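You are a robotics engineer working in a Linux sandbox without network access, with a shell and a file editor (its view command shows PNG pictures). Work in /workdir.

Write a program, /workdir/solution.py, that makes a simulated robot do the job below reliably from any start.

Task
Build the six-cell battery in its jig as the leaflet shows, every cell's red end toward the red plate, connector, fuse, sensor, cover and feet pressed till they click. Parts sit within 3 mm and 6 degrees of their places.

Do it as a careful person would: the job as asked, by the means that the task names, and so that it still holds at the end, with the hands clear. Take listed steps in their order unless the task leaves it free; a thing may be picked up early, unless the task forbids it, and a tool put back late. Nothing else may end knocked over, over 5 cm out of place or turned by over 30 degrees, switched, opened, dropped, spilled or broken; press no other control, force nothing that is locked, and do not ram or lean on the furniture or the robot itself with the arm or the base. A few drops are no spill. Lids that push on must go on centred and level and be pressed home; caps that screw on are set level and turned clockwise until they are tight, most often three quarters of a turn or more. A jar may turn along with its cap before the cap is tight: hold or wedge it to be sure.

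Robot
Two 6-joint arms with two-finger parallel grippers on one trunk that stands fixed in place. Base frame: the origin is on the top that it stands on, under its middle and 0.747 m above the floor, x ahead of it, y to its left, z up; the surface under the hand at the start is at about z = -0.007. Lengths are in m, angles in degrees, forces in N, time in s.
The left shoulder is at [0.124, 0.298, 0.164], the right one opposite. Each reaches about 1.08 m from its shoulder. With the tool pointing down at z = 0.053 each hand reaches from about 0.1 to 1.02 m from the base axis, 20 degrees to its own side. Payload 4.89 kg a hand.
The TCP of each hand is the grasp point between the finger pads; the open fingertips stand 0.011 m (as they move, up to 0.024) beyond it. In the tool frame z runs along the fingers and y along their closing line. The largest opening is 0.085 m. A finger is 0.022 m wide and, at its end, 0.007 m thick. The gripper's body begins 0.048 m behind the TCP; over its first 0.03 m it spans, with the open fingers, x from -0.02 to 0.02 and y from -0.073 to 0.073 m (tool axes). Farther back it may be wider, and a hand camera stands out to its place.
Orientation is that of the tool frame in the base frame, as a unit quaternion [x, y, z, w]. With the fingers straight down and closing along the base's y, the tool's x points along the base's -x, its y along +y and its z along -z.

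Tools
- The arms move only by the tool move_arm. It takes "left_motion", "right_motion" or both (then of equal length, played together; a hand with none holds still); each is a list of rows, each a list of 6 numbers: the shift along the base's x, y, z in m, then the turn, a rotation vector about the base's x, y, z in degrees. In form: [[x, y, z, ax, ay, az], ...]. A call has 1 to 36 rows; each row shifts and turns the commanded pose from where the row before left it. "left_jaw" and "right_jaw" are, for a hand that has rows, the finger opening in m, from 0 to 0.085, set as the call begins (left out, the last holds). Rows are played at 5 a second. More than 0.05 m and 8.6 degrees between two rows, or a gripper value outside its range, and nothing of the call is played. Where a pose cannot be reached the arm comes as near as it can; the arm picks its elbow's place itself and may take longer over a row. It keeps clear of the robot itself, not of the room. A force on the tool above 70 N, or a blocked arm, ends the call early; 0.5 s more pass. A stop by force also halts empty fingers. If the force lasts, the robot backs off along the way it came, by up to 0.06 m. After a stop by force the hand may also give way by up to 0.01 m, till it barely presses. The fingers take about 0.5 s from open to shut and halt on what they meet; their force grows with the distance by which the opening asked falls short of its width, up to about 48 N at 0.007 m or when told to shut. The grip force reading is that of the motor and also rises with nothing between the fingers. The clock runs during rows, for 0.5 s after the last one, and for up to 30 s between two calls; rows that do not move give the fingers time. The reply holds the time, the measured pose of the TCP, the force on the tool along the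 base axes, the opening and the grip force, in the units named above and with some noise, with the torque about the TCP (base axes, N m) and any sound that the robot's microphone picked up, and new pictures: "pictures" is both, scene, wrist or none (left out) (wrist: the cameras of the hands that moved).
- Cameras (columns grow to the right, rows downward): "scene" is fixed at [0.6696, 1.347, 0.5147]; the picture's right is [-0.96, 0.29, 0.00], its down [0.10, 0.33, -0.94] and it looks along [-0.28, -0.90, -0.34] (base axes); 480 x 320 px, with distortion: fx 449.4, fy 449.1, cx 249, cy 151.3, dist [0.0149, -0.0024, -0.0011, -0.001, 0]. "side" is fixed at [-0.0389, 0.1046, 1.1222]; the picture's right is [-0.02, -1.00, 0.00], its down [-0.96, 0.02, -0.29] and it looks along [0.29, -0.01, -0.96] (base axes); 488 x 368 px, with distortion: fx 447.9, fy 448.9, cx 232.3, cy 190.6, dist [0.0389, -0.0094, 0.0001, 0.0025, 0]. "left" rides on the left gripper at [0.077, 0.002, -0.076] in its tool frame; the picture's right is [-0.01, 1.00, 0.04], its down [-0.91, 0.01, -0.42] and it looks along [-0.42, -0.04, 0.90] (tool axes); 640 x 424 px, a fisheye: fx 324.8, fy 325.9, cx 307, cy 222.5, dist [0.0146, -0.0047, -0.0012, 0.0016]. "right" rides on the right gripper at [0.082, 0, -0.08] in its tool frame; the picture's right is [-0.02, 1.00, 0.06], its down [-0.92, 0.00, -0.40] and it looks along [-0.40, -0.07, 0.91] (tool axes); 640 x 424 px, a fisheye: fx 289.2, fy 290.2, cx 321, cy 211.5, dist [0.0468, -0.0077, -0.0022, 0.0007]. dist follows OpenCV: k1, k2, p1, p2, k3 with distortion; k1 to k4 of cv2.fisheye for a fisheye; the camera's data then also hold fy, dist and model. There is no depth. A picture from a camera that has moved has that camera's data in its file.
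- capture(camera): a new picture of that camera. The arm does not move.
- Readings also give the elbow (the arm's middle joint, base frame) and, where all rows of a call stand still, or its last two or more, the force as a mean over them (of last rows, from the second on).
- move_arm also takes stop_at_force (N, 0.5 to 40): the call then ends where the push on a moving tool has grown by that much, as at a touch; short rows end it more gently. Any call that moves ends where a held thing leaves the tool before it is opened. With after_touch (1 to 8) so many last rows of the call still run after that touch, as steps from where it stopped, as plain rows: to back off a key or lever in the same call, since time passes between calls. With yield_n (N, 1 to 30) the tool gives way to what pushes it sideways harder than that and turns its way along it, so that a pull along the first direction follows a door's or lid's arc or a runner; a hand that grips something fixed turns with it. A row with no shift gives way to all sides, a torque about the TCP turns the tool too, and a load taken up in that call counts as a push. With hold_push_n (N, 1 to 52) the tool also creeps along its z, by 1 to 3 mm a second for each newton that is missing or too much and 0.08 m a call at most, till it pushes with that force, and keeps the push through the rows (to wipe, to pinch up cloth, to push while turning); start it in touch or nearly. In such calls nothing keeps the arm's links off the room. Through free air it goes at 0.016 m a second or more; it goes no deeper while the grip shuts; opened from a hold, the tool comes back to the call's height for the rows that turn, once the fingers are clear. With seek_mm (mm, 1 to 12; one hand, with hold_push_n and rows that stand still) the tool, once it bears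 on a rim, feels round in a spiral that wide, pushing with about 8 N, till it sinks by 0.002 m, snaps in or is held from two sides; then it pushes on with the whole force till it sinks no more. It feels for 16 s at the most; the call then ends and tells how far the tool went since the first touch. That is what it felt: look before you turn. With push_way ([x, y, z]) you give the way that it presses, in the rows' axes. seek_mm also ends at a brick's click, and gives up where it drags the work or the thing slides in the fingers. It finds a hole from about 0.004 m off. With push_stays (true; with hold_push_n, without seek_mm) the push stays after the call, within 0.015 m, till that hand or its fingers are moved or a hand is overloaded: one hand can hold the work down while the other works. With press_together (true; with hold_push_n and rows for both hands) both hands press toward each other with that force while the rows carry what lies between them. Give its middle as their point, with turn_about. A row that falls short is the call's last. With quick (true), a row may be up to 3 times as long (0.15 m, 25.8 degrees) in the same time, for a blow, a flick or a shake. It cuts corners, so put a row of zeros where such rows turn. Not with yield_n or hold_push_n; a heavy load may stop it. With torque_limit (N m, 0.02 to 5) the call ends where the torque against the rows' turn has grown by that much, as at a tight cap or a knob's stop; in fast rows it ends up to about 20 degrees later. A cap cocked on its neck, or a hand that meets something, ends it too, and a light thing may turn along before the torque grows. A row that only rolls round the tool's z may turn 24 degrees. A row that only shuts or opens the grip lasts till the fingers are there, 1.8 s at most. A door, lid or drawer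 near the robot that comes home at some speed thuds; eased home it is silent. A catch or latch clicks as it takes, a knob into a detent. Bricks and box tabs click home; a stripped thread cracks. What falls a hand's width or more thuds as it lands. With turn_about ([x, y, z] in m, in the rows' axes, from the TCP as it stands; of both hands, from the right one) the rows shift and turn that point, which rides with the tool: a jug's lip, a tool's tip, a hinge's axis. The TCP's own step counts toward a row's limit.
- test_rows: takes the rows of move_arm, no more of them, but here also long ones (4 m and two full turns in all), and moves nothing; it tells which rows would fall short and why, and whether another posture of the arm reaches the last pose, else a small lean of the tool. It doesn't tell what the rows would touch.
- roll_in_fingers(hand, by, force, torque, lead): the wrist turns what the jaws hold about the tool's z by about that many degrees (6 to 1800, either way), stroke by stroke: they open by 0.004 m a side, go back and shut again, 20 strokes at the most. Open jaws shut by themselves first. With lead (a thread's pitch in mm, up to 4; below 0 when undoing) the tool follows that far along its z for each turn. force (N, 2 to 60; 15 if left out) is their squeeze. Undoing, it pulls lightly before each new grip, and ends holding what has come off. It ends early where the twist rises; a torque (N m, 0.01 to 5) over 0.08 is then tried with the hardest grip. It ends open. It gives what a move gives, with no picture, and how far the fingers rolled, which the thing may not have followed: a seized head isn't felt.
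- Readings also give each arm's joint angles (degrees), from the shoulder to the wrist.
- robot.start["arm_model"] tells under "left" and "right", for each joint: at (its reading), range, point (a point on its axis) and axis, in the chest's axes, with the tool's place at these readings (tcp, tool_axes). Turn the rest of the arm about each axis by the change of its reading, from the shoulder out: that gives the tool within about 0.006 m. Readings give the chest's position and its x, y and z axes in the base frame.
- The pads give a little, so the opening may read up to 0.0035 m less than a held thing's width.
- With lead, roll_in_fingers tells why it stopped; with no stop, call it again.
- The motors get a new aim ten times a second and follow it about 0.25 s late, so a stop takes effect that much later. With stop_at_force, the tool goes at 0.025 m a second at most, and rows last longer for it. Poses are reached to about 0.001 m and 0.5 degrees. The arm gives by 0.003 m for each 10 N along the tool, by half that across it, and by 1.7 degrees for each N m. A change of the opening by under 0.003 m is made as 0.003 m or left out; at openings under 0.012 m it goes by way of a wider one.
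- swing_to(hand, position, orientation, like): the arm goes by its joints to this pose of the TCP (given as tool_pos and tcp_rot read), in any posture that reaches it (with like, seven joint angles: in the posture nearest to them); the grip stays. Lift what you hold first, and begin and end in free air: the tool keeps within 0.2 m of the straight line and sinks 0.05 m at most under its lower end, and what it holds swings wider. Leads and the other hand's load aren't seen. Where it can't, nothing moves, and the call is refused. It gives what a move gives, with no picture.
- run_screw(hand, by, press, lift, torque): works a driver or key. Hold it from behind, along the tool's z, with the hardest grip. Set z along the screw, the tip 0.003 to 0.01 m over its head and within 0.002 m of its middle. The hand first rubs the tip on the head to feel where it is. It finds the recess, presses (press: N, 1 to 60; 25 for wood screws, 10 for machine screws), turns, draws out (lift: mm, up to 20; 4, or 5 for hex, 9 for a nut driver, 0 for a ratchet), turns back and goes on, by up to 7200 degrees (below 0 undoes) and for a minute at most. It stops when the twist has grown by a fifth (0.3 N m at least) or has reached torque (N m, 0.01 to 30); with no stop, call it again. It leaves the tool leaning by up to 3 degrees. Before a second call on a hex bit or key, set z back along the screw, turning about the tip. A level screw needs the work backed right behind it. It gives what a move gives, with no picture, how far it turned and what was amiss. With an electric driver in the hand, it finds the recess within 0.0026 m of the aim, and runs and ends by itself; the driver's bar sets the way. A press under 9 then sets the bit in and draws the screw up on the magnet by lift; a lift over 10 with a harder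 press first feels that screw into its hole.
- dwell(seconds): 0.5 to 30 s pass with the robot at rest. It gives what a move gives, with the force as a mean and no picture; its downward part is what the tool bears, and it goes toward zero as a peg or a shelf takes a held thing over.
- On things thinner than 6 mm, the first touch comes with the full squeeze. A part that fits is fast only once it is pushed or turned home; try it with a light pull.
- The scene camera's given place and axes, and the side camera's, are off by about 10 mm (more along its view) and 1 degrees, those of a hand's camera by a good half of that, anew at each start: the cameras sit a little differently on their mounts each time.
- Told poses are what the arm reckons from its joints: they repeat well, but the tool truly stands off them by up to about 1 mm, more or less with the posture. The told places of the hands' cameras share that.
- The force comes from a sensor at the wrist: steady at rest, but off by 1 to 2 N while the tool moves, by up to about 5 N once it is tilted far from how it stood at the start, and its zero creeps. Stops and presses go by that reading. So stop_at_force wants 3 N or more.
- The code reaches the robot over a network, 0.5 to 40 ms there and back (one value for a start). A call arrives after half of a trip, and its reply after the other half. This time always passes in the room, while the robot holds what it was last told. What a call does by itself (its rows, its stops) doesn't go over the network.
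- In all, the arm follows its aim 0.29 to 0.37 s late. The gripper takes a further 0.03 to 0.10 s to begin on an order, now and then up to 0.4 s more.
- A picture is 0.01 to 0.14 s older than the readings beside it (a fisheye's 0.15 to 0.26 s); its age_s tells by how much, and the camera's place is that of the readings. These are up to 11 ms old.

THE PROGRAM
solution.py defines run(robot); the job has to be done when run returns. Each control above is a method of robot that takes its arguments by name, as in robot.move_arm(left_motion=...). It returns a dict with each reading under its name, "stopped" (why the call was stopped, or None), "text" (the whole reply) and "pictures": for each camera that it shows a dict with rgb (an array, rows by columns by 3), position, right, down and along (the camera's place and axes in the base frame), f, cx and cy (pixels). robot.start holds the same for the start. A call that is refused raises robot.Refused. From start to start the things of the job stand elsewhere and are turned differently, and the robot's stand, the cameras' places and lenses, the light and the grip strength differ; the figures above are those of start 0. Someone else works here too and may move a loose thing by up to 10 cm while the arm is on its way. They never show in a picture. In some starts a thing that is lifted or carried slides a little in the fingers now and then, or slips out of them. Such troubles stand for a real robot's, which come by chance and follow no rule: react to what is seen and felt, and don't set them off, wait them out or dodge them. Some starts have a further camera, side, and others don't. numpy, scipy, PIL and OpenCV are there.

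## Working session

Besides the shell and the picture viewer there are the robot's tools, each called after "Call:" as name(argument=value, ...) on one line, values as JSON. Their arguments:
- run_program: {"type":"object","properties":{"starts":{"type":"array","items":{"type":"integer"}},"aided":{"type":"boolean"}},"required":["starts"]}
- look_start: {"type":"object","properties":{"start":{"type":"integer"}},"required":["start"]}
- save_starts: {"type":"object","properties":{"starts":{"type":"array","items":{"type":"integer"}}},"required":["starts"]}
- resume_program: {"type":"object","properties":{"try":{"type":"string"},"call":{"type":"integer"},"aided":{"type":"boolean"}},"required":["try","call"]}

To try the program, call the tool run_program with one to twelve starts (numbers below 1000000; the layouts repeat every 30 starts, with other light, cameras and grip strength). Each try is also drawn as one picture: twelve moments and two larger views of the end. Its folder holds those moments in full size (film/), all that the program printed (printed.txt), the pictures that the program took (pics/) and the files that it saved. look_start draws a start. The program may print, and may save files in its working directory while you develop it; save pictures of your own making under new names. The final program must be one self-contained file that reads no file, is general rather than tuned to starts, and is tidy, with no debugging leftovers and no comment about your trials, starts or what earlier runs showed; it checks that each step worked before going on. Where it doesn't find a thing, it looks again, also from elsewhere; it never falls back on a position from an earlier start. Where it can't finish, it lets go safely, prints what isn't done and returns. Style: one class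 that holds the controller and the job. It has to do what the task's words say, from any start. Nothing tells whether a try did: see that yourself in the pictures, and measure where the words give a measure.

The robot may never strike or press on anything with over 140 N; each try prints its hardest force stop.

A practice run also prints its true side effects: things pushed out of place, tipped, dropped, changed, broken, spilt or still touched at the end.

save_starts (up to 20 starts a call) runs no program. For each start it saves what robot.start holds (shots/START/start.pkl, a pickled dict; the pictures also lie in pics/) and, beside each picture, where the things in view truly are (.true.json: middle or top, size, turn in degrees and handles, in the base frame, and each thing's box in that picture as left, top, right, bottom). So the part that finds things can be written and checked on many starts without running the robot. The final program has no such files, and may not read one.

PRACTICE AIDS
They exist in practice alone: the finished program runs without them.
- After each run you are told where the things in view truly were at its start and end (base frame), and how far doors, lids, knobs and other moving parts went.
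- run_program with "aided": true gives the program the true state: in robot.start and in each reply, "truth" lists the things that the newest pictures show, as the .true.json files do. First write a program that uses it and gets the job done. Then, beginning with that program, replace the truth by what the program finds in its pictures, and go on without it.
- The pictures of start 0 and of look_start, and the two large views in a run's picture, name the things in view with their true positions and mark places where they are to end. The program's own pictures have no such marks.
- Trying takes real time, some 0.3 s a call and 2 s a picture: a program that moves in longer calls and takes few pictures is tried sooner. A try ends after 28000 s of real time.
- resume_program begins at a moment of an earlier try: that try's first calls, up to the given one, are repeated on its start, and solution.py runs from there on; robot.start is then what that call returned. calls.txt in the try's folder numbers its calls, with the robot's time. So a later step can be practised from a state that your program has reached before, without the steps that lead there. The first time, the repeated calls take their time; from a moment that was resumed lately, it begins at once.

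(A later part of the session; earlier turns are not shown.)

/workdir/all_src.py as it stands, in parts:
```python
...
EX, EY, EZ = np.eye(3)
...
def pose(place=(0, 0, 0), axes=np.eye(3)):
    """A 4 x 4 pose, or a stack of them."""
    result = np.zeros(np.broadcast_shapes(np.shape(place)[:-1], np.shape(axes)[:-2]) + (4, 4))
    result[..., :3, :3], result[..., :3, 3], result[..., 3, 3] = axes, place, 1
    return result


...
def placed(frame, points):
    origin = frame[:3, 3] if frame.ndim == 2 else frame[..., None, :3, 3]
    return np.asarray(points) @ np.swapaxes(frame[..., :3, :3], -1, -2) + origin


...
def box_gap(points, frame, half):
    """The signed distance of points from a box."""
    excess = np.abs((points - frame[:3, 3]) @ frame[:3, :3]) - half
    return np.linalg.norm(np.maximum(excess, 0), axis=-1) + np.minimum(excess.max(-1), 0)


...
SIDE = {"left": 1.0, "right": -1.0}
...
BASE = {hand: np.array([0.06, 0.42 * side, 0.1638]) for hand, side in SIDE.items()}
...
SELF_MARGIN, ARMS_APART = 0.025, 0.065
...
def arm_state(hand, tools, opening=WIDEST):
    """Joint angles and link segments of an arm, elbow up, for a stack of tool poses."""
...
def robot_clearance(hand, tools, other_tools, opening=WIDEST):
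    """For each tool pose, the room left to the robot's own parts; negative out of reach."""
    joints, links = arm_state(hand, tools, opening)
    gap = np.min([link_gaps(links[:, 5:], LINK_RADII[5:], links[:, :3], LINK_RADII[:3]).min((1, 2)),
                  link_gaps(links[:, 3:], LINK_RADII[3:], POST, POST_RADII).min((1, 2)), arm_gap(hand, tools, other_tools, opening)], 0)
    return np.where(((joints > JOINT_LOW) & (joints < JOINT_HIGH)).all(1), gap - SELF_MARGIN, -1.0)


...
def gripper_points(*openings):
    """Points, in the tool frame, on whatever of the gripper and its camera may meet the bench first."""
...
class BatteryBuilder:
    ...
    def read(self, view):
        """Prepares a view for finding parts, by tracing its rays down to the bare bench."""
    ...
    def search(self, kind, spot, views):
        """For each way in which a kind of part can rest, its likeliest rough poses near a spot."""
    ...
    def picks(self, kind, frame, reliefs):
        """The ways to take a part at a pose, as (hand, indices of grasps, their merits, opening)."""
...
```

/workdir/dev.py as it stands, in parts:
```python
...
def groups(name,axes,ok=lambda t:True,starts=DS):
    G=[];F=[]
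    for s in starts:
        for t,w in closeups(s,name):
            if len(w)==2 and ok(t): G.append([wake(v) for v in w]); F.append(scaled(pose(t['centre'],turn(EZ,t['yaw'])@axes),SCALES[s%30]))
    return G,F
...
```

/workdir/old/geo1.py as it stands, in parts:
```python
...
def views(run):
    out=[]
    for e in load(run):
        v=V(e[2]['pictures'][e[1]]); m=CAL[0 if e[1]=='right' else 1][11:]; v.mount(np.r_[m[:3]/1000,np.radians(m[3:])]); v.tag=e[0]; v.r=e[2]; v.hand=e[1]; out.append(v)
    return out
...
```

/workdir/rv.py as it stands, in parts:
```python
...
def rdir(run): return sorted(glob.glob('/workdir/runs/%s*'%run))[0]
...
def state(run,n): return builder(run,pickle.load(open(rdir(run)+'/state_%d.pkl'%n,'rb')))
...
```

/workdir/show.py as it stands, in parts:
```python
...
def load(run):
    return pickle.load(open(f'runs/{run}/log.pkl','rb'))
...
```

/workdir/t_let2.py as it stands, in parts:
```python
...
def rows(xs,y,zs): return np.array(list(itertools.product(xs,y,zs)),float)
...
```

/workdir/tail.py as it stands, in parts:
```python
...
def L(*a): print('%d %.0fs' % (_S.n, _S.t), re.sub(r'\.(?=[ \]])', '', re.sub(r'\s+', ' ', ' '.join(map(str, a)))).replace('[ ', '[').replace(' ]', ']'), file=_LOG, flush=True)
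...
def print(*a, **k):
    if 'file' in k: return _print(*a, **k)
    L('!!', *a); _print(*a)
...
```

```bash
cd /workdir && cat src/h_plan.py; sed -n 95,239p src/a_kin.py
```

```text
    # ------------------------------------------------------------ planning

    def relief(self, skip=None):
        """The heights of the bench and of all parts but one."""
        relief = self.ground.copy()
        for part in self.parts:
            if part is not skip:
                stamp(relief, part.kind.model, part.frame)
        return relief

    def fitted(self, name=None):
        return [part for part in self.parts if name in (part.kind.name, None) and part.seat is not None]

    def loose(self, name=None):
        return [part for part in self.parts if name in (part.kind.name, None) and part.seat is None]

    def free_seats(self, kind):
        return sorted(set(range(len(kind.seats))) - {part.seat for part in self.fitted(kind.name)})

    def seat_pose(self, kind, seat):
        shell = self.fitted("shell")
        return (shell[0].frame if shell else shifted(self.jig, kind.model.half[2] * EZ)) @ kind.seats[seat]

    def seat_under(self, part):
        """The free seat in whose mouth a loose part already stands the right way round, or None."""
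        for seat, twin in itertools.product(self.free_seats(part.kind), part.kind.twins):
            miss = step_between(self.seat_pose(part.kind, seat) @ pose(axes=twin), part.frame)
            if (np.abs(miss) < (2.5, 2.5, 9, 10, 10, 23 if part.kind.name == "foot" else 6)).all():
                return seat
        return None

    def free_spots(self, part, relief):
        """Some places on the bare table, with room round them, that both arms reach with ease."""
        space = cv2.distanceTransform(np.uint8((relief < self.level + MM) & (self.paint == TABLE)), cv2.DIST_L2, 3) * MM
        spots = placed(self.jig, lattice((-0.45, 0.45), (-0.26, 0.3), -JIG_HEIGHT, 0.01))
        reaches = np.array([np.linalg.norm((spots - BASE[hand])[:, :2], axis=1) for hand in SIDE])
        spare = under(space, spots) - part.kind.model.half[0]
        merit = (np.minimum(spare, 0.05) - 0.4 * np.abs(reaches - reaches.clip(0.36, 0.7)).sum(0)
                 - 0.6 * np.maximum(0.2 - np.linalg.norm(spots[:, :2], axis=1), 0) - (spare < 0.008)
                 - 0.8 * np.maximum(0.13 - box_gap(spots + 0.1 * EZ, *self.boxes[0]), 0))
        chosen = []
        while len(chosen) < 5:
            chosen.append(spots[merit.argmax()])
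            merit[np.linalg.norm(spots - chosen[-1], axis=1) < 0.07] -= 0.5
        return chosen

    def picks(self, kind, frame, reliefs):
        """The ways to take a part at a pose, as (hand, indices of grasps, their merits, opening)."""
        grasps = kind.grasps
        tools = frame @ grasps.frames
        for width, slack in itertools.product(np.unique(grasps.widths), (0.012, 0.006)):
            opening = min(width + slack, WIDEST)
            index = np.flatnonzero((grasps.widths == width) & (opening > width + 0.0015) & (tools[:, 2, 2] < STEEPEST) & (np.abs(tools[:, 2, 1]) < 0.5))
            near, wide = (headroom(relief, tools[index], gripper_points(width, opening)) for relief in reliefs)
            merits = (grasps.merits[index] - 1.2 * tools[index, 2, 2] + 60 * np.minimum(near, 0.0025)
                      + 60 * np.clip(wide, -0.004, 0) + 40 * slack)
            index, merits = index[near > 0.6 * MM], merits[near > 0.6 * MM]
            if len(index):
                keys = np.c_[grasps.groups[index], (tools[index, :3, 3] / 0.005).round()]
                _, some, spread = np.unique(keys, return_index=True, return_inverse=True, axis=0)
                for hand in SIDE:
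                    ease = self.ease(hand, tools[index[some]], opening)[spread.ravel()]
                    tried = [np.abs((tools[index] - tool) * (1, 1, 1, 10)).max((1, 2)) < 0.2 for who, tool in self.failed if who == hand]
                    able = (ease > -1) & (sum(tried) < 2)
                    yield hand, index[able], (merits + ease - 0.15 * len(tried) - 0.4 * sum(tried))[able], opening

    def ease(self, hand, tools, opening):
        """How much low tool poses suit an arm; -1 where it can't get there and away again."""
        room = np.minimum(self.best_room(hand, tools, opening=opening, low=True), self.best_room(hand, self.hovering(tools, 0.015), opening=opening))
        reach = np.linalg.norm(tools[:, :3, 3] - BASE[hand], axis=1)
        return np.where(room > 0.002, 25 * np.minimum(room, 0.01) - 0.3 * reach - np.maximum(reach - 0.8, 0) + 0.03 * (hand == self.hand), -1)

    def transfers(self, part, picks, goals, relief, seat):
        """The ways to bring a part to any of some goals, best first."""
        kind, found = part.kind, []
        if seat is None:
            longest_drop, dislikes = 0.005 if abs(goals[0][2, 2]) < 0.5 else 0.3 * MM, (300, 1)
        else:
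            longest_drop, dislikes = 0.012 if kind.name == "cell" else 0.003, (70, 6)
        twins = pose(axes=np.array(kind.twins if seat is not None or len(kind.twins) < 3 else [np.eye(3)]))
        for hand, index, merits, opening in picks:
            if not len(index):
                continue
            width, options = kind.grasps.widths[index[0]], []
            points = gripper_points(width, width + RELEASE)
            for rank, (goal, twin) in enumerate(itertools.product(goals, twins)):
                tools = goal @ twin @ kind.grasps.frames[index]
                able = np.flatnonzero(tools[:, 2, 2] < (STEEPEST if seat is None else -0.9 if kind.model.half[0] < 0.1 else -0.68))
                drops = np.maximum(MM - headroom(relief, tools[able], points), 0)
                total = merits[able] - np.dot(dislikes, (drops, 1 + tools[able, 2, 2])) - 0.3 * rank / len(goals) / len(twins)
                order = np.argsort(-total)
                order = order[drops[order] < longest_drop]
                for best in order[np.unique(kind.grasps.groups[index[able[order]]], return_index=True)[1]]:
                    options.append(Record(part=part, hand=hand, grasp=kind.grasps.frames[index[able[best]]], width=width, opening=opening,
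                                          goal=goal @ twin, twin=twin, seat=seat, merit=total[best], taker=None))
            options = sorted(options, key=lambda option: -option.merit)[:400]
            if options:
                ease = self.ease(hand, np.array([option.goal @ option.grasp for option in options]), width + RELEASE)
                found += [altered(option, merit=option.merit + each) for option, each in zip(options, ease) if each > -1]
        return sorted(found, key=lambda option: -option.merit)

    def plan(self, part, frame, stages=(0, 1, 2, 3)):
        """The next move for a part, or None: to its seat (0), else onto a free spot, upright (1), lying (2) or just as it is (3)."""
        kind, relief = part.kind, self.relief(part)
        reliefs = widened(relief, 2), widened(relief, 5)
        picks = list(self.picks(kind, frame, reliefs))
        for stage in stages:
            if stage == 0 and kind.name == "board" and frame[2, 2] < 0.5:
                options = self.hand_overs(part, frame, relief)
            elif stage == 0:
                seat = self.seat_under(altered(part, frame=frame)) or self.free_seats(kind)[0]
                options = self.transfers(part, picks, [self.seat_pose(kind, seat)], widened(relief, 1), seat)
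            else:
                rest = kind.rests[min(stage, len(kind.rests)) - 1] if stage < 3 else self.levelled(kind, frame)[:3, :3]
                goals = [pose(spot, turn(EZ, way) @ rest) for spot in self.free_spots(part, relief) for way in range(0, 360, 30)]
                options = self.transfers(part, picks, self.settled(kind.model, np.array(goals)), reliefs[1], None)
            for option in options[:60:6]:
                if stage != 2 or self.plan(part, option.goal, (1, 0)):
                    return option
        return None

    def hand_overs(self, part, frame, relief):
        """At most one way to take the lying board by its long edges, near an end, and pass it to the other hand."""
        kind, (length, _, height) = part.kind, part.kind.model.half
        levelling = pose(axes=turn(EX, np.degrees(np.arctan2(frame[2, 2], frame[2, 1]))))
        ends, shares, leans, depths = np.array(list(itertools.product((1, -1), (0.75, 0.55, 0.95), (0, 20, 40), np.arange(1.7, 5, 0.2) * MM))).T
        axes = turn(np.outer(-ends * leans, EZ)) @ turn(EX, 90) @ turn(np.outer(90 - 90 * ends, EZ))
        corners = np.outer(ends * shares * length, EX) - np.outer(depths - np.sin(np.radians(leans)) * PAD_WIDTH / 2, EY)
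        edges = Record(frames=pose(corners - tip_reach(2 * height) * axes[:, :, 2], axes), widths=np.full(len(ends), 2 * height),
                       merits=400 * depths - leans / 30 - np.abs(shares - 0.75), groups=ends + leans)
        gives = [(merit, hand, edges.frames[each], opening)
                 for hand, index, merits, opening in self.picks(altered(kind, grasps=edges), frame @ levelling, (widened(relief, 2), widened(relief, 5)))
                 for each, merit in zip(index, merits)]
        meetings = np.array([pose(spot + 0.085 * EZ, turn(EZ, way) @ turn(EX, roll))
                             for spot in self.free_spots(part, relief) for way in range(0, 360, 15) for roll in (35, 45, 55)])
        for _, hand, grasp, opening in sorted(gives, key=lambda give: -give[0])[:60:4]:
            frames, away = kind.grasps.frames, -np.sign(grasp[0, 3])
            index = np.flatnonzero((frames[:, 2, 2] < -0.99) & (frames[:, 0, 0] * away > 0.9) & ((frames[:, 0, 3] - grasp[0, 3]) * away > 0.046))
            takes = self.transfers(part, [(OTHER[hand], index, kind.grasps.merits[index], 0.022)], [self.seat_pose(kind, 0)], widened(relief, 1), 0)
            if takes:
                tools = {hand: meetings @ grasp, OTHER[hand]: meetings @ takes[0].grasp}
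                room = np.min([self.room(each, tools[each] @ pose(back * EZ), tools[OTHER[each]], 0.03) for each in SIDE for back in (-0.03, -0.08)], 0)
                strain = sum(np.abs(arm_state(each, tools[each])[0][:, 2:] - (100, 110, 90, 0)) @ (1, 0.5, 1, 0.3) for each in SIDE)
                if room.max() > 0.008:
                    meeting = meetings[np.argmin(strain + 1000 * (room < 0.008))]
                    return [Record(part=part, hand=hand, grasp=levelling @ grasp, width=2 * height, opening=opening, seat=0,
                                   goal=meeting @ inverse(levelling), taker=altered(takes[0], grip=meeting @ takes[0].grasp))]
        return []

def box_gap(points, frame, half):
    """The signed distance of points from a box."""
    excess = np.abs((points - frame[:3, 3]) @ frame[:3, :3]) - half
    return np.linalg.norm(np.maximum(excess, 0), axis=-1) + np.minimum(excess.max(-1), 0)


# ---------------------------------------------------------------- the arms

SIDE = {"left": 1.0, "right": -1.0}
OTHER = {"left": "right", "right": "left"}
BASE = {hand: np.array([0.06, 0.42 * side, 0.1638]) for hand, side in SIDE.items()}
UPPER_ARM, FOREARM, WRIST_OFFSET, WRIST_LINK, TOOL_LENGTH = 0.425, 0.392, 0.134, 0.1, 0.242
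JOINT_LOW = np.array([-165, -90, 14, -60, 22, -171])
JOINT_HIGH = np.array([165, 108, 161, 268, 158, 171])
LINK_RADII = np.array([0.074, 0.063, 0.041, 0.06, 0.035, 0.041, 0.036, 0.038, 0.014, 0.007, 0.006, 0.006])
LINK_BULK = np.array([0.079, 0.065, 0.05, 0.06, 0.045, 0.048, 0.048, 0.045, 0.022, 0.03, 0.013, 0.013])
POST = np.array([[[[0, 0, -0.05], [0, 0, 0.034]], [[0.052, 0, 0.098], [-0.09, 0, 0.098]], [[0, 0, 0.094], [-0.158, 0, 0.8]]]])
POST_RADII, POST_BULK = np.array([0.031, 0.005, 0.0]), np.array([0.057, 0.031, 0.025])
SELF_MARGIN, ARMS_APART = 0.025, 0.065
PARK_JOINTS = [(pan, -24, 78, 54, 90, 0) for pan in (0, -30, -65, 35, -100, 70)]
EASY_JOINTS = np.array([0, 5, 112, 117, 90, 0])
ROW_UNITS = np.array([MM, MM, MM, 1, 1, 1])
WIDEST = 0.085
PAD_WIDTH, PAD_THICKNESS, PAD_LENGTH = 0.022, 0.0075, 0.0375


def tip_reach(opening):
    """How far the fingertips stand beyond the TCP."""
    return np.interp(opening, (0, 0.008, 0.018, 0.026, 0.035, 0.045, 0.055, 0.063, 0.07, 0.078, 0.0853),
                     (0.0241, 0.0243, 0.0242, 0.0238, 0.023, 0.0217, 0.0198, 0.0179, 0.0159, 0.0132, 0.0104))


def arm_state(hand, tools, opening=WIDEST):
    """Joint angles and link segments of an arm, elbow up, for a stack of tool poses."""
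    tools = np.asarray(tools).reshape(-1, 4, 4)
    side, base = SIDE[hand], BASE[hand]
    x, y, z, tcp = (tools[:, :3, k] for k in range(4))
    wrist3 = tcp - TOOL_LENGTH * z
    radius = np.maximum(np.linalg.norm((wrist3 - base)[:, :2], axis=1), WRIST_OFFSET)
    pan = np.radians(heading(wrist3 - base)) + side * np.arcsin(WRIST_OFFSET / radius)
    ahead = np.stack([np.cos(pan), np.sin(pan), 0 * pan], 1)
    inward = side * np.cross(ahead, EZ)
    pitch = np.arctan2(-dot(z, ahead), -z[:, 2])
    link = ahead * np.cos(pitch)[:, None] - EZ * np.sin(pitch)[:, None]
    wrist2 = wrist3 - WRIST_LINK * link
    out, up = dot(wrist2 - base, ahead), (wrist2 - base)[:, 2]
    bend = np.arccos(np.clip((out ** 2 + up ** 2 - UPPER_ARM ** 2 - FOREARM ** 2) / (2 * UPPER_ARM * FOREARM), -1, 1))
    lift = np.arctan2(out, up) - np.arctan2(FOREARM * np.sin(bend), UPPER_ARM + FOREARM * np.cos(bend))
    swing = np.arccos(np.clip(dot(z, inward), -1, 1))
    roll = np.arctan2(side * dot(np.cross(link, x), z), -dot(link, x))
    joints = np.degrees(np.stack([-side * pan, lift, bend, lift + bend - pitch, swing, roll], 1))
    root = np.broadcast_to(base, tcp.shape)
    elbow = root + UPPER_ARM * (ahead * np.sin(lift)[:, None] + EZ * np.cos(lift)[:, None])
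    spread = (opening / 2 + 0.002) * y
    knuckles = (0.049 + 0.1 * opening) * y
    tip = tcp + (tip_reach(opening) - 0.008) * z
    links = [(root - 0.16 * EZ, root + 0.02 * EZ),
             (root + 0.038 * inward, root + 0.158 * inward),
             (root + 0.138 * inward, elbow + 0.138 * inward),
             (elbow + 0.027 * inward, elbow + 0.147 * inward),
             (elbow + 0.007 * inward, wrist2 - 0.127 * inward),
             (wrist2 - 0.147 * inward, wrist2 - 0.007 * inward),
             (wrist2 - 0.02 * link, wrist3),
             (wrist3 - 0.02 * z, tcp - 0.09 * z),
             (tcp - 0.057 * z - knuckles, tcp - 0.057 * z + knuckles),
             (tcp - 0.1 * z + 0.04 * x, tcp - 0.098 * z + 0.082 * x),
             (tcp - 0.03 * z + spread, tip + spread),
             (tcp - 0.03 * z - spread, tip - spread)]
    return joints, np.array(links).transpose(2, 0, 1, 3)


def tool_poses(hand, joints):
    """The tool poses for a stack of joint angles."""
    side = SIDE[hand]
    pan, lift, bend, wrist, swing, roll = np.radians(joints).T[..., None]
    ahead = EX * np.cos(pan) - side * EY * np.sin(pan)
    inward, pitch = side * np.cross(ahead, EZ), lift + bend - wrist
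    link = ahead * np.cos(pitch) - EZ * np.sin(pitch)
    z = inward * np.cos(swing) - np.sin(swing) * (ahead * np.sin(pitch) + EZ * np.cos(pitch))
    x = side * np.sin(roll) * np.cross(z, link) - link * np.cos(roll)
    place = (BASE[hand] + ahead * (UPPER_ARM * np.sin(lift) + FOREARM * np.sin(lift + bend))
             + EZ * (UPPER_ARM * np.cos(lift) + FOREARM * np.cos(lift + bend))
             + WRIST_OFFSET * inward + WRIST_LINK * link + TOOL_LENGTH * z)
    return pose(place, np.stack([x, np.cross(z, x), z], -1))


def link_gaps(links, radii, others, other_radii):
    """The gaps between each of a stack of arms' links and each of some other links."""
    gaps = segment_gap(links[:, :, None, 0], links[:, :, None, 1], others[:, None, :, 0], others[:, None, :, 1])
    return gaps - radii[:, None] - other_radii


def arm_gap(hand, tools, other_tools, opening=WIDEST):
    radii = LINK_RADII + 0.015 * np.isin(np.arange(12), (1, 2, 3))
    return link_gaps(arm_state(hand, tools, opening)[1][:, 2:], radii[2:], arm_state(OTHER[hand], other_tools)[1], radii).min((1, 2))


def posture_gap(hand, tools, other_tools):
    """How far apart, in degrees of the big joints, an arm's postures for tool poses are."""
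    return np.abs((arm_state(hand, tools)[0][:, None] - arm_state(hand, other_tools)[0]) * (1, 1, 1, 0.4, 0.4, 0.15)).max(-1)


def robot_clearance(hand, tools, other_tools, opening=WIDEST):
    """For each tool pose, the room left to the robot's own parts; negative out of reach."""
    joints, links = arm_state(hand, tools, opening)
    gap = np.min([link_gaps(links[:, 5:], LINK_RADII[5:], links[:, :3], LINK_RADII[:3]).min((1, 2)),
                  link_gaps(links[:, 3:], LINK_RADII[3:], POST, POST_RADII).min((1, 2)), arm_gap(hand, tools, other_tools, opening)], 0)
    return np.where(((joints > JOINT_LOW) & (joints < JOINT_HIGH)).all(1), gap - SELF_MARGIN, -1.0)


def robot_balls(hand, tool, other_tool):
    """Middles and radii of balls that fill what a hand's camera may see of the post and the arms."""
    links = np.vstack([POST[0], arm_state(hand, tool)[1][0, :6], arm_state(OTHER[hand], other_tool)[1][0]])
    return np.linspace(links[:, 0], links[:, 1], 12).reshape(-1, 3), np.tile(np.r_[POST_BULK, LINK_BULK[:6], LINK_BULK], 12)


def rows_through(start, targets):
    """The rows, rounded as the robot rounds them, that lead through poses; and the poses before and after each."""
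    rows, poses = [], [start]
    for target in targets:
        count = max(np.linalg.norm((target - poses[-1])[:3, 3]) / 0.045, np.linalg.norm(turn_between(poses[-1], target)) / 8, 1)
        for left in range(int(np.ceil(count)), 0, -1):
            step = (step_between(poses[-1], target) / left).round(1)
            rows.append((step * ROW_UNITS).tolist())
            poses.append(nudged(poses[-1], step))
    return rows, np.array(poses)


def between(poses):
    """The poses a third and two thirds of the way from each pose to the next."""
    steps = np.array([step_between(first, second) for first, second in zip(poses, poses[1:])])
    return np.concatenate([nudged(poses[:-1], share * steps) for share in (1 / 3, 2 / 3)])


def arc(hand, start, goal):
    """Tool poses, about a row apart, along which the joints turn evenly and the height changes evenly."""
    ends = arm_state(hand, [start, goal])[0]
    path = tool_poses(hand, np.linspace(*ends, 40))
    twists = np.degrees(Rotation.from_matrix(path[1:, :3, :3] @ path[:-1, :3, :3].transpose(0, 2, 1)).magnitude())
    effort = np.r_[0, np.maximum(np.linalg.norm(np.diff(path[:, :3, 3], axis=0), axis=1) / 0.043, twists / 7.8).cumsum()]
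    shares = np.interp(np.linspace(0, effort[-1], int(effort[-1]) + 2), effort, np.linspace(0, 1, 40))[1:-1]
    path = tool_poses(hand, ends[0] + shares[:, None] * (ends[1] - ends[0]))
    path[:, 2, 3] = start[2, 3] + shares * (goal[2, 3] - start[2, 3])
    return np.concatenate([path, [goal]])
```

```bash
cd /workdir && cat src/f_bench.py; cat rv.py
```

```text
    # ------------------------------------------------------------ the bench

    def learn_camera(self, views):
        """Notes one camera's place on its hand, its rays, and its colour cast as the fingers show it."""
        hand, (rows, columns) = views[0].hand, views[0].clear.shape
        lenses = np.array([inverse(view.tool) @ view.told for view in views])
        self.lens[hand] = pose(lenses[:, :3, 3].mean(0), Rotation.from_matrix(lenses[:, :3, :3]).mean().as_matrix())
        self.rays[hand] = sight_lines(views[0], np.dstack(np.meshgrid(range(columns), range(rows)))).astype(np.float32)
        knuckle = lattice(10, (48, 62), (-45, -32), 1.5) * MM
        greys = [np.median(sample(cv2.blur(np.float32(view.image), (3, 3)), project(view, placed(view.tool, knuckle * [1, side, 1]))), 0)
                 for view in views for side in (1, -1)]
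        self.balance[hand] = np.float32(np.median([(grey[1] + 1) / (grey + 1) for grey in greys], 0) * [1, 1, 0.96])

    def top_view(self, views, feature, height):
        """The mean of a per-pixel feature over the bench, with one cell to two millimetres."""
        spots = MAP_CORNER + 2 * MM * np.dstack(np.meshgrid(range(MAP_SHAPE[1] // 2), range(MAP_SHAPE[0] // 2)))
        spots = np.dstack([spots, np.full(spots.shape[:2], height)])
        total, weights = np.zeros((2,) + spots.shape[:2], np.float32)
        for view in views:
            x, y = np.maximum((view.camera[:2, 3] - MAP_CORNER - 0.4) / (2 * MM), 0).astype(int)
            near = np.s_[y:y + 400, x:x + 400]
            pixels = project(view, spots[near])
            weight = unit(spots[near] - view.camera[:3, 3])[..., 2] ** 8 * sample(view.clear, pixels)
            total[near] += weight * sample(np.float32(feature(view)), pixels)
            weights[near] += weight
        return total / (weights + 1e-3), spots

    @staticmethod
    def find_slab(chart, spots, allowed, half, headings):
        """The pose of the rectangle that stands out most from its surroundings in a top view."""
        reach = np.arange(-int(half[0] * 0.7), int(half[0] * 0.7) + 1)
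        offsets = 2.0 * np.dstack(np.meshgrid(reach, reach))
        found = []
        for way in headings:
            spans = np.abs(offsets @ turn(EZ, way)[:2, :2])
            template = np.float32(2.0 * (spans < half).all(-1) - (spans < half + 18).all(-1))
            match = np.where(allowed, cv2.filter2D(chart, -1, template), -np.inf)
            found.append((match.max(), pose(spots.reshape(-1, 3)[match.argmax()], turn(EZ, way))))
        return max(found, key=lambda each: each[0])[1]

    def green_only(self, view):
        """The view with nothing in it but the outline of the green table top."""
        green = np.clip(greenness(cv2.blur(view.image * self.balance[view.hand], (3, 3))), 0.01, 0.09)
        return altered(view, image=np.uint8(2800 * green[..., None]))

    def spot_jig(self, views):
        def ruddy(view):
            red, green, blue = cv2.split(view.image * self.balance[view.hand])
            return 2.0 * ((red > 1.13 * green) & (red > 1.2 * blue)) - 1

        chart, spots = self.top_view(views, ruddy, 0.005)
        allowed = (np.abs(spots[..., 0] - 0.33) < 0.2) & (np.abs(spots[..., 1]) < 0.45)
        return self.find_slab(chart, spots, allowed, JIG_HALF, range(-126, -53, 3))

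    def calibrate(self, views, guess):
        """Finds both camera mounts, the kit's scale, and where each arm reckons the jig to be."""
        jig, pads = jig_model(), pad_model()
        slab = build_model([("orange", block(*JIG_HALF, (-9, 0)))], piece=7)
        slab.smooth[:] = True
        hands = {hand: [view for view in views if view.hand == hand] for hand in SIDE}
        fingers = [altered(own[0], image=np.mean([view.image for view in own], 0), clear=own[0].lit, told=self.lens[hand])
                   for hand, own in hands.items()]
        near = [view for view in views if np.linalg.norm((view.told - guess)[:2, 3]) < 0.3
                and len(edges_in_sight(view, view.camera, jig, guess)[0]) > 80]

        def unpack(values):
            steps = dict(zip(SIDE, values[:24].reshape(2, 12)))
            return ({hand: nudged(pose(), step[:6]) for hand, step in steps.items()},
                    {hand: nudged(guess, step[6:]) for hand, step in steps.items()}, 1 + values[24] / 100)

        def scene(shown, model, close_ups):
            def entries(values):
                mounts, frames, scale = unpack(values)
                return ([(view, view.told @ mounts[view.hand], model, scaled(frames[view.hand], scale), ()) for view in shown]
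                        + [(view, view.told @ mounts[view.hand], pads, pose(), ()) for view in close_ups])
            return entries

        spread = [7, 7, 7, 1, 1, 1, 10, 10, 10, 0.2, 0.2, 3] * 2 + [8]
        values, _ = fit_edges(scene([self.green_only(view) for view in near], slab, []), spread, (28, 20, 12, 6))
        values, _ = fit_edges(scene(near, jig, []), spread, (4, 3), values)
        values, support = fit_edges(scene(near, jig, fingers * 10), spread, (5, 4, 3, 2, 2), values)
        if min(np.median(support[:len(near)]), *support[-2:]) < 0.35:
            return False
        self.mount, frames, self.scale = unpack(values)
        middle = np.mean(list(frames.values()), 0)
        self.jig = pose(middle[:3, 3], turn(EZ, heading(middle[:3, 0])))
        self.level = self.jig[2, 3] - JIG_HEIGHT
        for hand in SIDE:
            self.offset[hand] = (self.jig - frames[hand])[:3, 3]
            self.aim[hand] = shifted(self.aim[hand], self.offset[hand])
            for view in hands[hand]:
                view.told, view.tool = shifted(np.array([view.told, view.tool]), self.offset[hand])
                frame_view(view, self.mount[hand])
        return True

    def spot_leaflet(self, outlines, bench):
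        """The pose and size at which the leaflet's sheet and foot stand out best from the green table."""
        side = lattice((174, 234), (8, 130), 0, 12.5)
        bands = np.vstack([side, side * [-1, 1, 1], lattice((-120, 120), (-30, 30), 0, 12.5)])
        signs = np.tile(np.sign(np.maximum(np.abs(bands[:, 0]) - 204, -bands[:, 1])), 2)
        greens = [np.float32(np.dstack([view.clear * ((view.image[..., 0] > 140) - 0.5), view.clear])) for view in outlines]
        bounds = (-0.2, 0.14, -20, 0.92), (0.2, 0.3, 20, 1.18)
        values = self.chance.uniform(*bounds, (1500, 4))
        for step in np.geomspace(1, 0.1, 9):
            stands = bench @ pose(values[:, :2] @ [EX, EY], turn(values[:, 2:3] * EZ) * values[:, 3:, None])
            points = placed(stands, np.vstack([bands, bands @ LEAFLET_LEAN.T]) * MM)
            seen = sum(sample(green, project(view, points)) for view, green in zip(outlines, greens))
            order = np.argsort(-seen[..., 0] / (seen[..., 1] + 0.2) @ signs)
            values = np.tile(values[order[:20]], (20, 1))
            values[20:] = np.clip(values[20:] + self.chance.normal(0, step, (380, 4)) * (0.025, 0.012, 3, 0.05), *bounds)
        return stands[order[0]]

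    @staticmethod
    def fit_on_bench(model, guess, views, spread, windows):
        """The pose and size, near a guess, at which something that stands on the bench fits the views' edges."""
        def frame(values):
            return scaled(nudged(guess, np.r_[values[:2], 0, 0, 0, values[2]]), 1 + values[3] / 100)
        return frame(fit_edges(lambda values: [(view, view.camera, model, frame(values), ()) for view in views], spread, windows)[0])

    def find_trays(self, views):
        """Notes the jig and the trays that are bolted down on both sides of it."""
        self.fixtures = [(JIG, jig_model(), scaled(self.jig, self.scale))]
        for hand, size in (("left", 1.0), ("right", self.scale)):
            tray, guess = tray_model(hand), scaled(self.jig @ pose((-0.315 * SIDE[hand], 0.035, TRAY_HEIGHT - JIG_HEIGHT)), size)
            near = [view for view in views if np.linalg.norm((view.camera - guess)[:2, 3]) < 0.38]
            self.fixtures.append((TRAY, tray, self.fit_on_bench(tray, guess, near, (3, 3, 0.1, 0.1), (6, 4, 2))))

    def find_leaflet(self, views=()):
        """Looks at both sides of the leaflet from well clear of it, and maps the bench with it."""
        bench, views = shifted(self.jig, -JIG_HEIGHT * EZ), list(views)
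        self.boxes = rough_boxes(bench)
        for side in (-1, 1):
            with contextlib.suppress(RuntimeError):
                views.append(self.look(placed(bench, (0.2 * side, 0.17, 0)), heading(bench[:3, :3] @ (0.3 * side, -1, 0)), 28, 0.31))
        if len(views) < 2:
            raise RuntimeError("the leaflet can't be seen")
        outlines = [self.green_only(view) for view in views]
        self.map_bench(self.fit_on_bench(leaflet_model(), self.spot_leaflet(outlines, bench), outlines, (6, 6, 1.5, 2), (10, 6, 4, 3)))

    def map_bench(self, stand):
        """Maps the heights and colours of the table, of what is bolted to it, and of the leaflet at a pose."""
        bench = shifted(self.jig, -JIG_HEIGHT * EZ)
        leaflet = 0, leaflet_model(), scaled(stand @ pose(-0.003 * EY), 1.03)
        table = build_model([("green", block(640, (-380, 425), (-30, 0)))], piece=100)
        plinth = build_model([("black", block(103, 94, (-12, 0)))], piece=100)
        self.ground = np.full(MAP_SHAPE, self.level, np.float32)
        self.paint, self.fussy = np.zeros((2,) + MAP_SHAPE, np.uint8)
        self.surface = self.ground - MM
        for paint, model, frame in [(TABLE, table, bench), *self.fixtures, leaflet] + [(PLINTH, plinth, pose(BASE[hand] * [1, 1, 0])) for hand in SIDE]:
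            before = self.surface.copy()
            stamp(self.surface, model, frame if paint != PLINTH else shifted(frame, max(0, self.level + MM / 4) * EZ))
            self.paint[self.surface > before] = paint
            if paint != PLINTH:
                stamp(self.ground, model, frame)
        for centre, radius in ((BASE["left"], 86), (BASE["right"], 86), (np.zeros(3), 60)):
            cv2.circle(self.paint, ((centre[:2] - MAP_CORNER) / MM).round().astype(int), radius, 0, -1)
        details = [placed(self.fixtures[0][2], outline(*JIG_LABEL, 0) * MM), placed(bench, outline((595, 630), (370, 405), 0) * MM)]
        details += [placed(frame, (outline((-5, 5), (-5, 5), 0) + corner * (model.half / MM - 7.3)) * MM)
                    for _, model, frame in self.fixtures for corner in CORNERS[1::2]]
        for rim in details:
            cv2.fillConvexPoly(self.fussy, ((rim[:, :2] - MAP_CORNER) / MM).round().astype(np.int32), 1)
        self.boxes = leaflet_boxes(stand) + surroundings(bench)
        self.bare = self.ground
        self.map_battery()

    def map_battery(self, props=()):
        """Brings the height maps up to date with the fitted parts, and with loose ones that another may lie on."""
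        built, self.fixed = np.full(MAP_SHAPE, -1, np.float32), self.fitted() + list(props)
        for part in self.fixed:
            stamp(built, part.kind.model, part.frame)
        self.ground, self.rim = np.maximum(self.bare, built), widened(built, 2) - MM
        self.footing = -widened(-self.ground, 1)

    def read(self, view):
        """Prepares a view for finding parts, by tracing its rays down to the bare bench."""
        rays, eye = self.rays[view.hand] @ np.float32(view.camera[:3, :3].T), view.camera[:3, 3]
        slope = rays[..., :2] / np.minimum(rays[..., 2:], -0.2)

        def met(chart, height):
            return cv2.remap(chart, np.float32((eye[:2] - MAP_CORNER) / MM) + slope * np.float32((height - eye[2]) / MM), None, cv2.INTER_NEAREST)

        heights = np.full(view.clear.shape, self.level, np.float32)
        for height in self.level + MM * np.r_[1.5:15:2, 20:280:12]:
            if height < eye[2]:
                heights[met(self.surface, height) > height] = height
        paint = met(self.paint, heights[..., None])
        steps = cv2.morphologyEx(heights + paint, cv2.MORPH_GRADIENT, np.ones((2, 2))) > MM
        weigh_pixels(view, self.balance[view.hand], paint, widened(met(self.fussy, heights[..., None]) | steps, 2) > 0)
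        return discounted(view, self.fitted())

    def get_bearings(self):
        """Surveys the bench, calibrates on the jig, and maps the bench and the parts on it."""
        views = []
        self.draw_up()
        for attempt in range(3):
            views += self.survey(9 * attempt, SURVEY[:5])
            for hand in SIDE:
                self.learn_camera([view for view in views if view.hand == hand])
            guess = self.spot_jig(views)
            self.boxes = rough_boxes(guess)
            for hand in (self.hand, OTHER[self.hand]):
                views += self.sweep(hand, SURVEY[5:], 9 * attempt)
                for side, slant, distance in ((180, 24, 0.2), (180, 3, 0.17), (90, 14, 0.19), (-90, 14, 0.19), (-30, 28, 0.2)):
                    with contextlib.suppress(RuntimeError):
                        views.append(self.look(guess[:3, 3], SIDE[hand] * side + 25 * attempt, slant, distance, [hand]))
            if self.calibrate(views, guess):
                self.kinds, self.jig_shape = part_kinds(self.scale), jig_model(self.scale)
                self.site = self.jig, self.kinds["shell"].model.half + (0.008, 0.018, 0.03)
                self.find_trays(views)
                self.find_leaflet(views)
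                self.take_stock([self.read(view) for view in views])
                self.doubts.append(self.site)
                return
            self.boxes = UNSEEN
        raise RuntimeError("the jig wasn't found")
"""replay helpers for runs with views.bin"""
from dev import *
import zlib, __main__
class Refused(Exception): pass
__main__.Refused=Refused
def rdir(run): return sorted(glob.glob('/workdir/runs/%s*'%run))[0]
def rviews(run):
    out=[]
    with open(rdir(run)+'/views.bin','rb') as f:
        while True:
            try: out.append(pickle.load(f))
            except EOFError: return out
_K={}
def builder(run,v):
    B=BatteryBuilder.__new__(BatteryBuilder); st=pickle.loads(pickle.dumps(v.state if hasattr(v,'state') else v)); vars(B).update(st)
    if run not in _K: _K.clear(); _K[run]=dict(pickle.loads(zlib.decompress(open(rdir(run)+'/big.bin','rb').read())),kinds=part_kinds(B.scale),jig_shape=jig_model(B.scale))
    vars(B).update(_K[run])
    for p in B.parts: p.kind=B.kinds[p.kind]
    vars(B).pop('parks',0); vars(B).setdefault('dismissed',[]); B.bare=B.ground; B.map_battery(); vars(B).setdefault('refused',{h:[] for h in SIDE})
    for p in B.parts: vars(p).setdefault('presses',0); vars(p).setdefault('trust',.6)
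    for k,x in dict(doubts=[],knocks=0,site=(B.jig,B.kinds['shell'].model.half+(.008,.018,.03))).items(): vars(B).setdefault(k,x)
    if B.load: B.load.part=B.parts[B.load.part]
    return B
def tnear(v,name,p):
    c=[t for t in v.truth if name in t['name']]
    return min(c,key=lambda t:np.linalg.norm(p-np.array(t['centre']))) if c else None
def sheet(ims,cols,name):
    h=max(i.shape[0] for i in ims); w=max(i.shape[1] for i in ims); ims=[np.pad(i,((0,h-i.shape[0]+2),(0,w-i.shape[1]+2),(0,0))) for i in ims]
    ims+=[ims[0]*0]*(-len(ims)%cols); cv2.imwrite('/workdir/v/%s.png'%name,np.vstack([np.hstack(ims[k:k+cols]) for k in range(0,len(ims),cols)]))
def state(run,n): return builder(run,pickle.load(open(rdir(run)+'/state_%d.pkl'%n,'rb')))
def near(B,name,xy): return min([p for p in B.parts if name in p.kind.name],key=lambda p:np.linalg.norm(p.frame[:2,3]*1000-xy))
def show(p): return 'NONE' if not p else '%s seat %s w %.0f/%.0f tilt %.0f>%.0f tip %s m %.2f'%((p.hand[0],p.seat,p.width*1000,p.opening*1000)+tuple(np.degrees(np.arccos(-np.clip((x@p.grasp)[2,2],-1,1))) for x in (p.part.frame,p.goal))+((placed(p.grasp,tip_reach(p.width)*EZ)*1000).round(),getattr(p,'merit',0)))
```

```bash
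cd /workdir && cat > mkref.py <<'E'
"""collect accepted and refused pick descents -> cases/picks.bin"""
from rv import *
import re
out=[]
for d in sorted(glob.glob('runs/0[23]*_*/log.txt')+glob.glob('runs/019_*/log.txt')):
    run=d.split('/')[1]; L=open(d).read().split('\n')
    with open(rdir(run+'/')+'/views.bin' if 0 else 'runs/'+run+'/views.bin','rb') as f:
        while True:
            try: v=pickle.load(f)
            except EOFError: break
            if v.tag!='pick' or not v.state['failed']: continue
            hand,grip=v.state['failed'][-1]
            i=[k for k,l in enumerate(L) if l and int(l.split()[0])<=v.n and ' plan ' in l][-1]
            op=float(re.search(r'w \d+/(\d+)',L[i])[1])/1000; nxt=[l for l in L[i+1:i+12] if l and int(l.split()[0])>v.n]
            res=None
            for l in nxt:
                if ' lower ' in l: res=0; break
                if ' test ' in l: res=l; break
                if '!!' in l: break
            if res is not None: out.append((run,v.n,hand,grip,op,v.other,res))
pickle.dump(out,open('cases/picks.bin','wb')); print(len(out),sum(o[-1]!=0 for o in out))
E
python mkref.py; cat > t_ref.py <<'E'
from rv import *
import re
D=pickle.load(open('cases/picks.bin','rb')); rows=[]
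for run,n,hand,grip,op,other,res in D:
    j,links=arm_state(hand,grip,op); c=robot_clearance(hand,grip,other,op)[0]+SELF_MARGIN
    P=placed(grip,gripper_points(op))
    pl=min(box_gap(P,pose(BASE[h]*[1,1,0]-.006*EZ),np.array([.103,.094,.006])).min() for h in SIDE)
    cyl=min(np.linalg.norm((P-BASE[h])[:,:2],axis=1).min() for h in SIDE); post=np.linalg.norm(P[:,:2],axis=1).min()
    if res or pl<.035 or c<.032: rows.append((pl,'%s:%d %s op %.0f model %.0f plinth %.0f cyl %.0f post %.0f tilt %.0f at %s %s'%(run[:3]+run[9:],n,hand[0],op*1000,c*1000,pl*1000,cyl*1000,post*1000,np.degrees(np.arccos(-grip[2,2])),(grip[:2,3]*1000).round(),('REF '+' '.join(re.search(r'meet the (\S+ \w+).*?short by (\S+)',res).groups()) if res and 'meet' in res else res and res[30:120]))))
for r in sorted(rows): print(r[1])
E
python t_ref.py
```

```text
1260 24
030108:551 r op 27 model 44 plinth -4 cyl 110 post 495 tilt 60 at [ 178. -496.] 0
02478:571 r op 28 model 45 plinth -4 cyl 112 post 496 tilt 60 at [ 179. -498.] 0
02478:937 r op 75 model 36 plinth -1 cyl 102 post 309 tilt 60 at [ 180. -355.] 0
02478:897 l op 75 model 34 plinth -1 cyl 99 post 311 tilt 46 at [ 178. -357.] REF robot's body 0.007
02478:920 r op 75 model 33 plinth -1 cyl 99 post 310 tilt 60 at [ 178. -357.] REF robot's body 0.006
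030108:924 r op 75 model 33 plinth -0 cyl 99 post 310 tilt 61 at [ 178. -357.] REF robot's body 0.005
030108:875 r op 75 model 29 plinth 0 cyl 94 post 315 tilt 38 at [ 175. -362.] REF robot's body 0.02
030108:837 l op 75 model 29 plinth 0 cyl 94 post 314 tilt 45 at [ 175. -362.] REF robot's body 0.017
030108:702 l op 75 model 29 plinth 0 cyl 95 post 317 tilt 30 at [ 174. -362.] REF robot's body 0.023
02478:860 r op 75 model 29 plinth 0 cyl 94 post 315 tilt 38 at [ 175. -361.] REF robot's body 0.02
02478:800 r op 75 model 30 plinth 1 cyl 95 post 315 tilt 38 at [ 176. -361.] REF robot's body 0.019
02478:877 r op 75 model 29 plinth 1 cyl 95 post 315 tilt 37 at [ 175. -362.] REF robot's body 0.02
030108:820 l op 75 model 29 plinth 1 cyl 94 post 316 tilt 37 at [ 175. -362.] REF robot's body 0.02
02478:717 r op 75 model 29 plinth 1 cyl 95 post 316 tilt 38 at [ 176. -362.] REF robot's body 0.02
02478:820 l op 75 model 29 plinth 1 cyl 95 post 315 tilt 37 at [ 176. -362.] REF robot's body 0.018
030108:797 r op 75 model 29 plinth 1 cyl 94 post 316 tilt 37 at [ 175. -362.] REF robot's body 0.02
02478:737 l op 75 model 30 plinth 1 cyl 95 post 317 tilt 30 at [ 175. -362.] REF robot's body 0.021
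030108:774 r op 75 model 29 plinth 1 cyl 94 post 316 tilt 37 at [ 175. -362.] REF robot's body 0.02
02172:528 r op 28 model 51 plinth 1 cyl 118 post 490 tilt 45 at [ 183. -490.] 0
030108:901 r op 75 model 29 plinth 1 cyl 94 post 316 tilt 37 at [ 175. -362.] REF robot's body 0.019
029102:560 r op 28 model 51 plinth 2 cyl 117 post 490 tilt 45 at [ 183. -489.] 0
02478:840 l op 69 model 31 plinth 3 cyl 88 post 323 tilt 16 at [ 174. -362.] REF robot's body 0.023
030108:855 l op 75 model 31 plinth 3 cyl 91 post 322 tilt 17 at [ 175. -362.] REF robot's body 0.007
030110:962 l op 25 model 38 plinth 4 cyl 102 post 308 tilt 0 at [ 177. -326.] 0
02999:852 r op 78 model 28 plinth 4 cyl 103 post 467 tilt 45 at [ 208. -439.] REF robot's body 0.008
02480:1003 l op 25 model 39 plinth 4 cyl 105 post 308 tilt 0 at [ 178. -326.] 0
02170:726 r op 30 model 36 plinth 7 cyl 105 post 459 tilt 30 at [ 193. -445.] REF robot's body 0.025
029100:766 r op 30 model 37 plinth 7 cyl 105 post 458 tilt 30 at [ 193. -445.] REF robot's body 0.022
02064:1008 l op 81 model 37 plinth 8 cyl 103 post 323 tilt 30 at [ 158. -364.] 0
02787:852 l op 80 model 38 plinth 9 cyl 100 post 258 tilt 14 at [ 151. -281.] 0
01957:861 l op 80 model 39 plinth 9 cyl 101 post 259 tilt 15 at [ 152. -281.] 0
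02786:512 l op 29 model 42 plinth 9 cyl 105 post 267 tilt 0 at [ 177. -305.] 0
02781:210 r op 17 model 38 plinth 10 cyl 95 post 320 tilt 0 at [184. 336.] 0
030111:211 r op 17 model 38 plinth 10 cyl 95 post 320 tilt 0 at [184. 336.] 0
029100:783 r op 30 model 38 plinth 10 cyl 110 post 466 tilt 45 at [ 199. -453.] 0
030108:947 l op 30 model 40 plinth 10 cyl 100 post 395 tilt 24 at [ 193. -383.] 0
02999:277 l op 17 model 58 plinth 11 cyl 124 post 494 tilt 30 at [196. 482.] 0
02063:1188 l op 25 model 34 plinth 11 cyl 100 post 316 tilt 0 at [ 179. -335.] 0
02170:743 r op 30 model 39 plinth 11 cyl 110 post 465 tilt 45 at [ 199. -453.] 0
029102:1082 r op 70 model 36 plinth 11 cyl 97 post 268 tilt 12 at [151. 300.] 0
029102:1053 r op 70 model 37 plinth 12 cyl 98 post 267 tilt 13 at [152. 299.] 0
02172:976 r op 70 model 37 plinth 12 cyl 98 post 267 tilt 13 at [151. 299.] 0
02783:202 r op 52 model 33 plinth 12 cyl 93 post 341 tilt 15 at [174. 364.] 0
030111:853 r op 29 model 38 plinth 12 cyl 99 post 452 tilt 30 at [ 189. -471.] 0
02781:703 r op 29 model 38 plinth 13 cyl 99 post 451 tilt 30 at [ 189. -471.] 0
02173:897 l op 72 model 52 plinth 13 cyl 118 post 234 tilt 1 at [ 135. -276.] 0
024103:896 l op 72 model 51 plinth 13 cyl 118 post 234 tilt 1 at [ 135. -276.] 0
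01956:328 l op 81 model 42 plinth 14 cyl 102 post 316 tilt 20 at [ 187. -329.] 0
02787:540 l op 30 model 34 plinth 15 cyl 106 post 361 tilt 0 at [ 198. -374.] 0
01954:651 r op 24 model 31 plinth 15 cyl 113 post 489 tilt 60 at [ 211. -477.] 0
01957:546 l op 30 model 34 plinth 15 cyl 106 post 361 tilt 0 at [ 199. -375.] 0
02784:839 r op 24 model 32 plinth 16 cyl 114 post 489 tilt 60 at [ 211. -477.] 0
02784:821 r op 24 model 32 plinth 16 cyl 114 post 489 tilt 60 at [ 212. -477.] REF robot's body 0.005
02482:379 r op 17 model 33 plinth 16 cyl 106 post 301 tilt 1 at [183. 303.] 0
01954:273 l op 46 model 35 plinth 16 cyl 98 post 205 tilt 60 at [ 76. 275.] 0
02478:391 r op 17 model 52 plinth 16 cyl 115 post 285 tilt 0 at [194. 310.] 0
01952:659 r op 17 model 32 plinth 17 cyl 106 post 295 tilt 0 at [179. 300.] 0
02999:989 l op 31 model 51 plinth 17 cyl 108 post 409 tilt 15 at [ 206. -427.] 0
030108:382 r op 17 model 54 plinth 17 cyl 117 post 287 tilt 1 at [196. 309.] 0
02377:821 l op 81 model 44 plinth 17 cyl 106 post 223 tilt 16 at [ 124. -265.] 0
02061:288 r op 17 model 37 plinth 17 cyl 104 post 271 tilt 1 at [148. 298.] 0
02786:489 l op 29 model 49 plinth 18 cyl 114 post 258 tilt 0 at [ 180. -295.] 0
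030112:468 r op 17 model 31 plinth 18 cyl 106 post 259 tilt 0 at [175. 297.] 0
030111:400 r op 17 model 39 plinth 20 cyl 96 post 361 tilt 0 at [203. 373.] 0
02781:297 r op 17 model 39 plinth 20 cyl 96 post 361 tilt 0 at [203. 373.] 0
02061:968 r op 26 model 33 plinth 22 cyl 90 post 354 tilt 0 at [194. 366.] 0
02786:466 l op 23 model 80 plinth 22 cyl 141 post 234 tilt 20 at [ 185. -286.] 0
02480:206 r op 17 model 39 plinth 23 cyl 106 post 359 tilt 1 at [203. 370.] 0
01952:1174 r op 82 model 50 plinth 24 cyl 141 post 321 tilt 31 at [ 230. -329.] 0
030110:209 r op 17 model 39 plinth 24 cyl 106 post 359 tilt 0 at [203. 370.] 0
02482:759 r op 82 model 42 plinth 24 cyl 138 post 324 tilt 29 at [ 230. -331.] 0
02999:873 l op 31 model 37 plinth 24 cyl 94 post 410 tilt 0 at [ 209. -426.] REF robot's body 0.008
030112:857 r op 82 model 46 plinth 24 cyl 139 post 323 tilt 30 at [ 230. -331.] 0
02167:653 r op 81 model 54 plinth 26 cyl 115 post 399 tilt 31 at [ 213. -419.] 0
02172:596 r op 30 model 44 plinth 26 cyl 124 post 480 tilt 30 at [ 214. -474.] 0
02997:667 r op 81 model 55 plinth 26 cyl 115 post 399 tilt 31 at [ 214. -419.] 0
02379:560 l op 40 model 66 plinth 27 cyl 134 post 286 tilt 0 at [ 188. -297.] 0
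030109:476 l op 40 model 66 plinth 27 cyl 134 post 286 tilt 0 at [ 188. -297.] 0
029102:639 r op 29 model 43 plinth 27 cyl 124 post 480 tilt 30 at [ 215. -474.] 0
02062:562 r op 24 model 67 plinth 28 cyl 138 post 459 tilt 30 at [ 215. -458.] 0
02786:440 r op 23 model 93 plinth 28 cyl 160 post 221 tilt 40 at [ 186. -278.] 0
029101:234 r op 17 model 61 plinth 28 cyl 118 post 260 tilt 0 at [173. 289.] 0
02171:222 r op 17 model 61 plinth 29 cyl 118 post 261 tilt 0 at [173. 289.] 0
01958:613 l op 77 model 55 plinth 30 cyl 126 post 322 tilt 0 at [ 206. -339.] 0
02065:1011 l op 26 model 38 plinth 30 cyl 102 post 416 tilt 15 at [ 218. -432.] 0
01958:245 r op 17 model 38 plinth 30 cyl 113 post 304 tilt 0 at [211. 332.] 0
02171:130 r op 69 model 71 plinth 31 cyl 135 post 344 tilt 0 at [239. 332.] 0
029101:138 r op 69 model 71 plinth 31 cyl 134 post 341 tilt 0 at [238. 332.] 0
02061:612 r op 79 model 61 plinth 34 cyl 128 post 440 tilt 44 at [ 231. -471.] 0
02061:647 l op 79 model 50 plinth 34 cyl 116 post 338 tilt 1 at [ 238. -347.] 0
029100:371 l op 15 model 68 plinth 34 cyl 142 post 312 tilt 0 at [ 206. -312.] 0
02376:289 r op 17 model 61 plinth 35 cyl 128 post 251 tilt 1 at [158. 277.] 0
02065:994 l op 26 model 43 plinth 39 cyl 118 post 425 tilt 0 at [ 216. -437.] REF robot's body 0.019
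029100:324 r op 17 model 30 plinth 50 cyl 103 post 201 tilt 15 at [ 53. 256.] 0
02170:290 r op 17 model 31 plinth 50 cyl 104 post 200 tilt 15 at [ 54. 255.] 0
030105:1107 r op 26 model 32 plinth 89 cyl 162 post 287 tilt 0 at [ 242. -255.] 0
02482:281 l op 17 model 32 plinth 111 cyl 198 post 509 tilt 3 at [310. 493.] 0
02999:1126 l op 26 model 31 plinth 263 cyl 354 post 78 tilt 0 at [123.  -6.] 0
```

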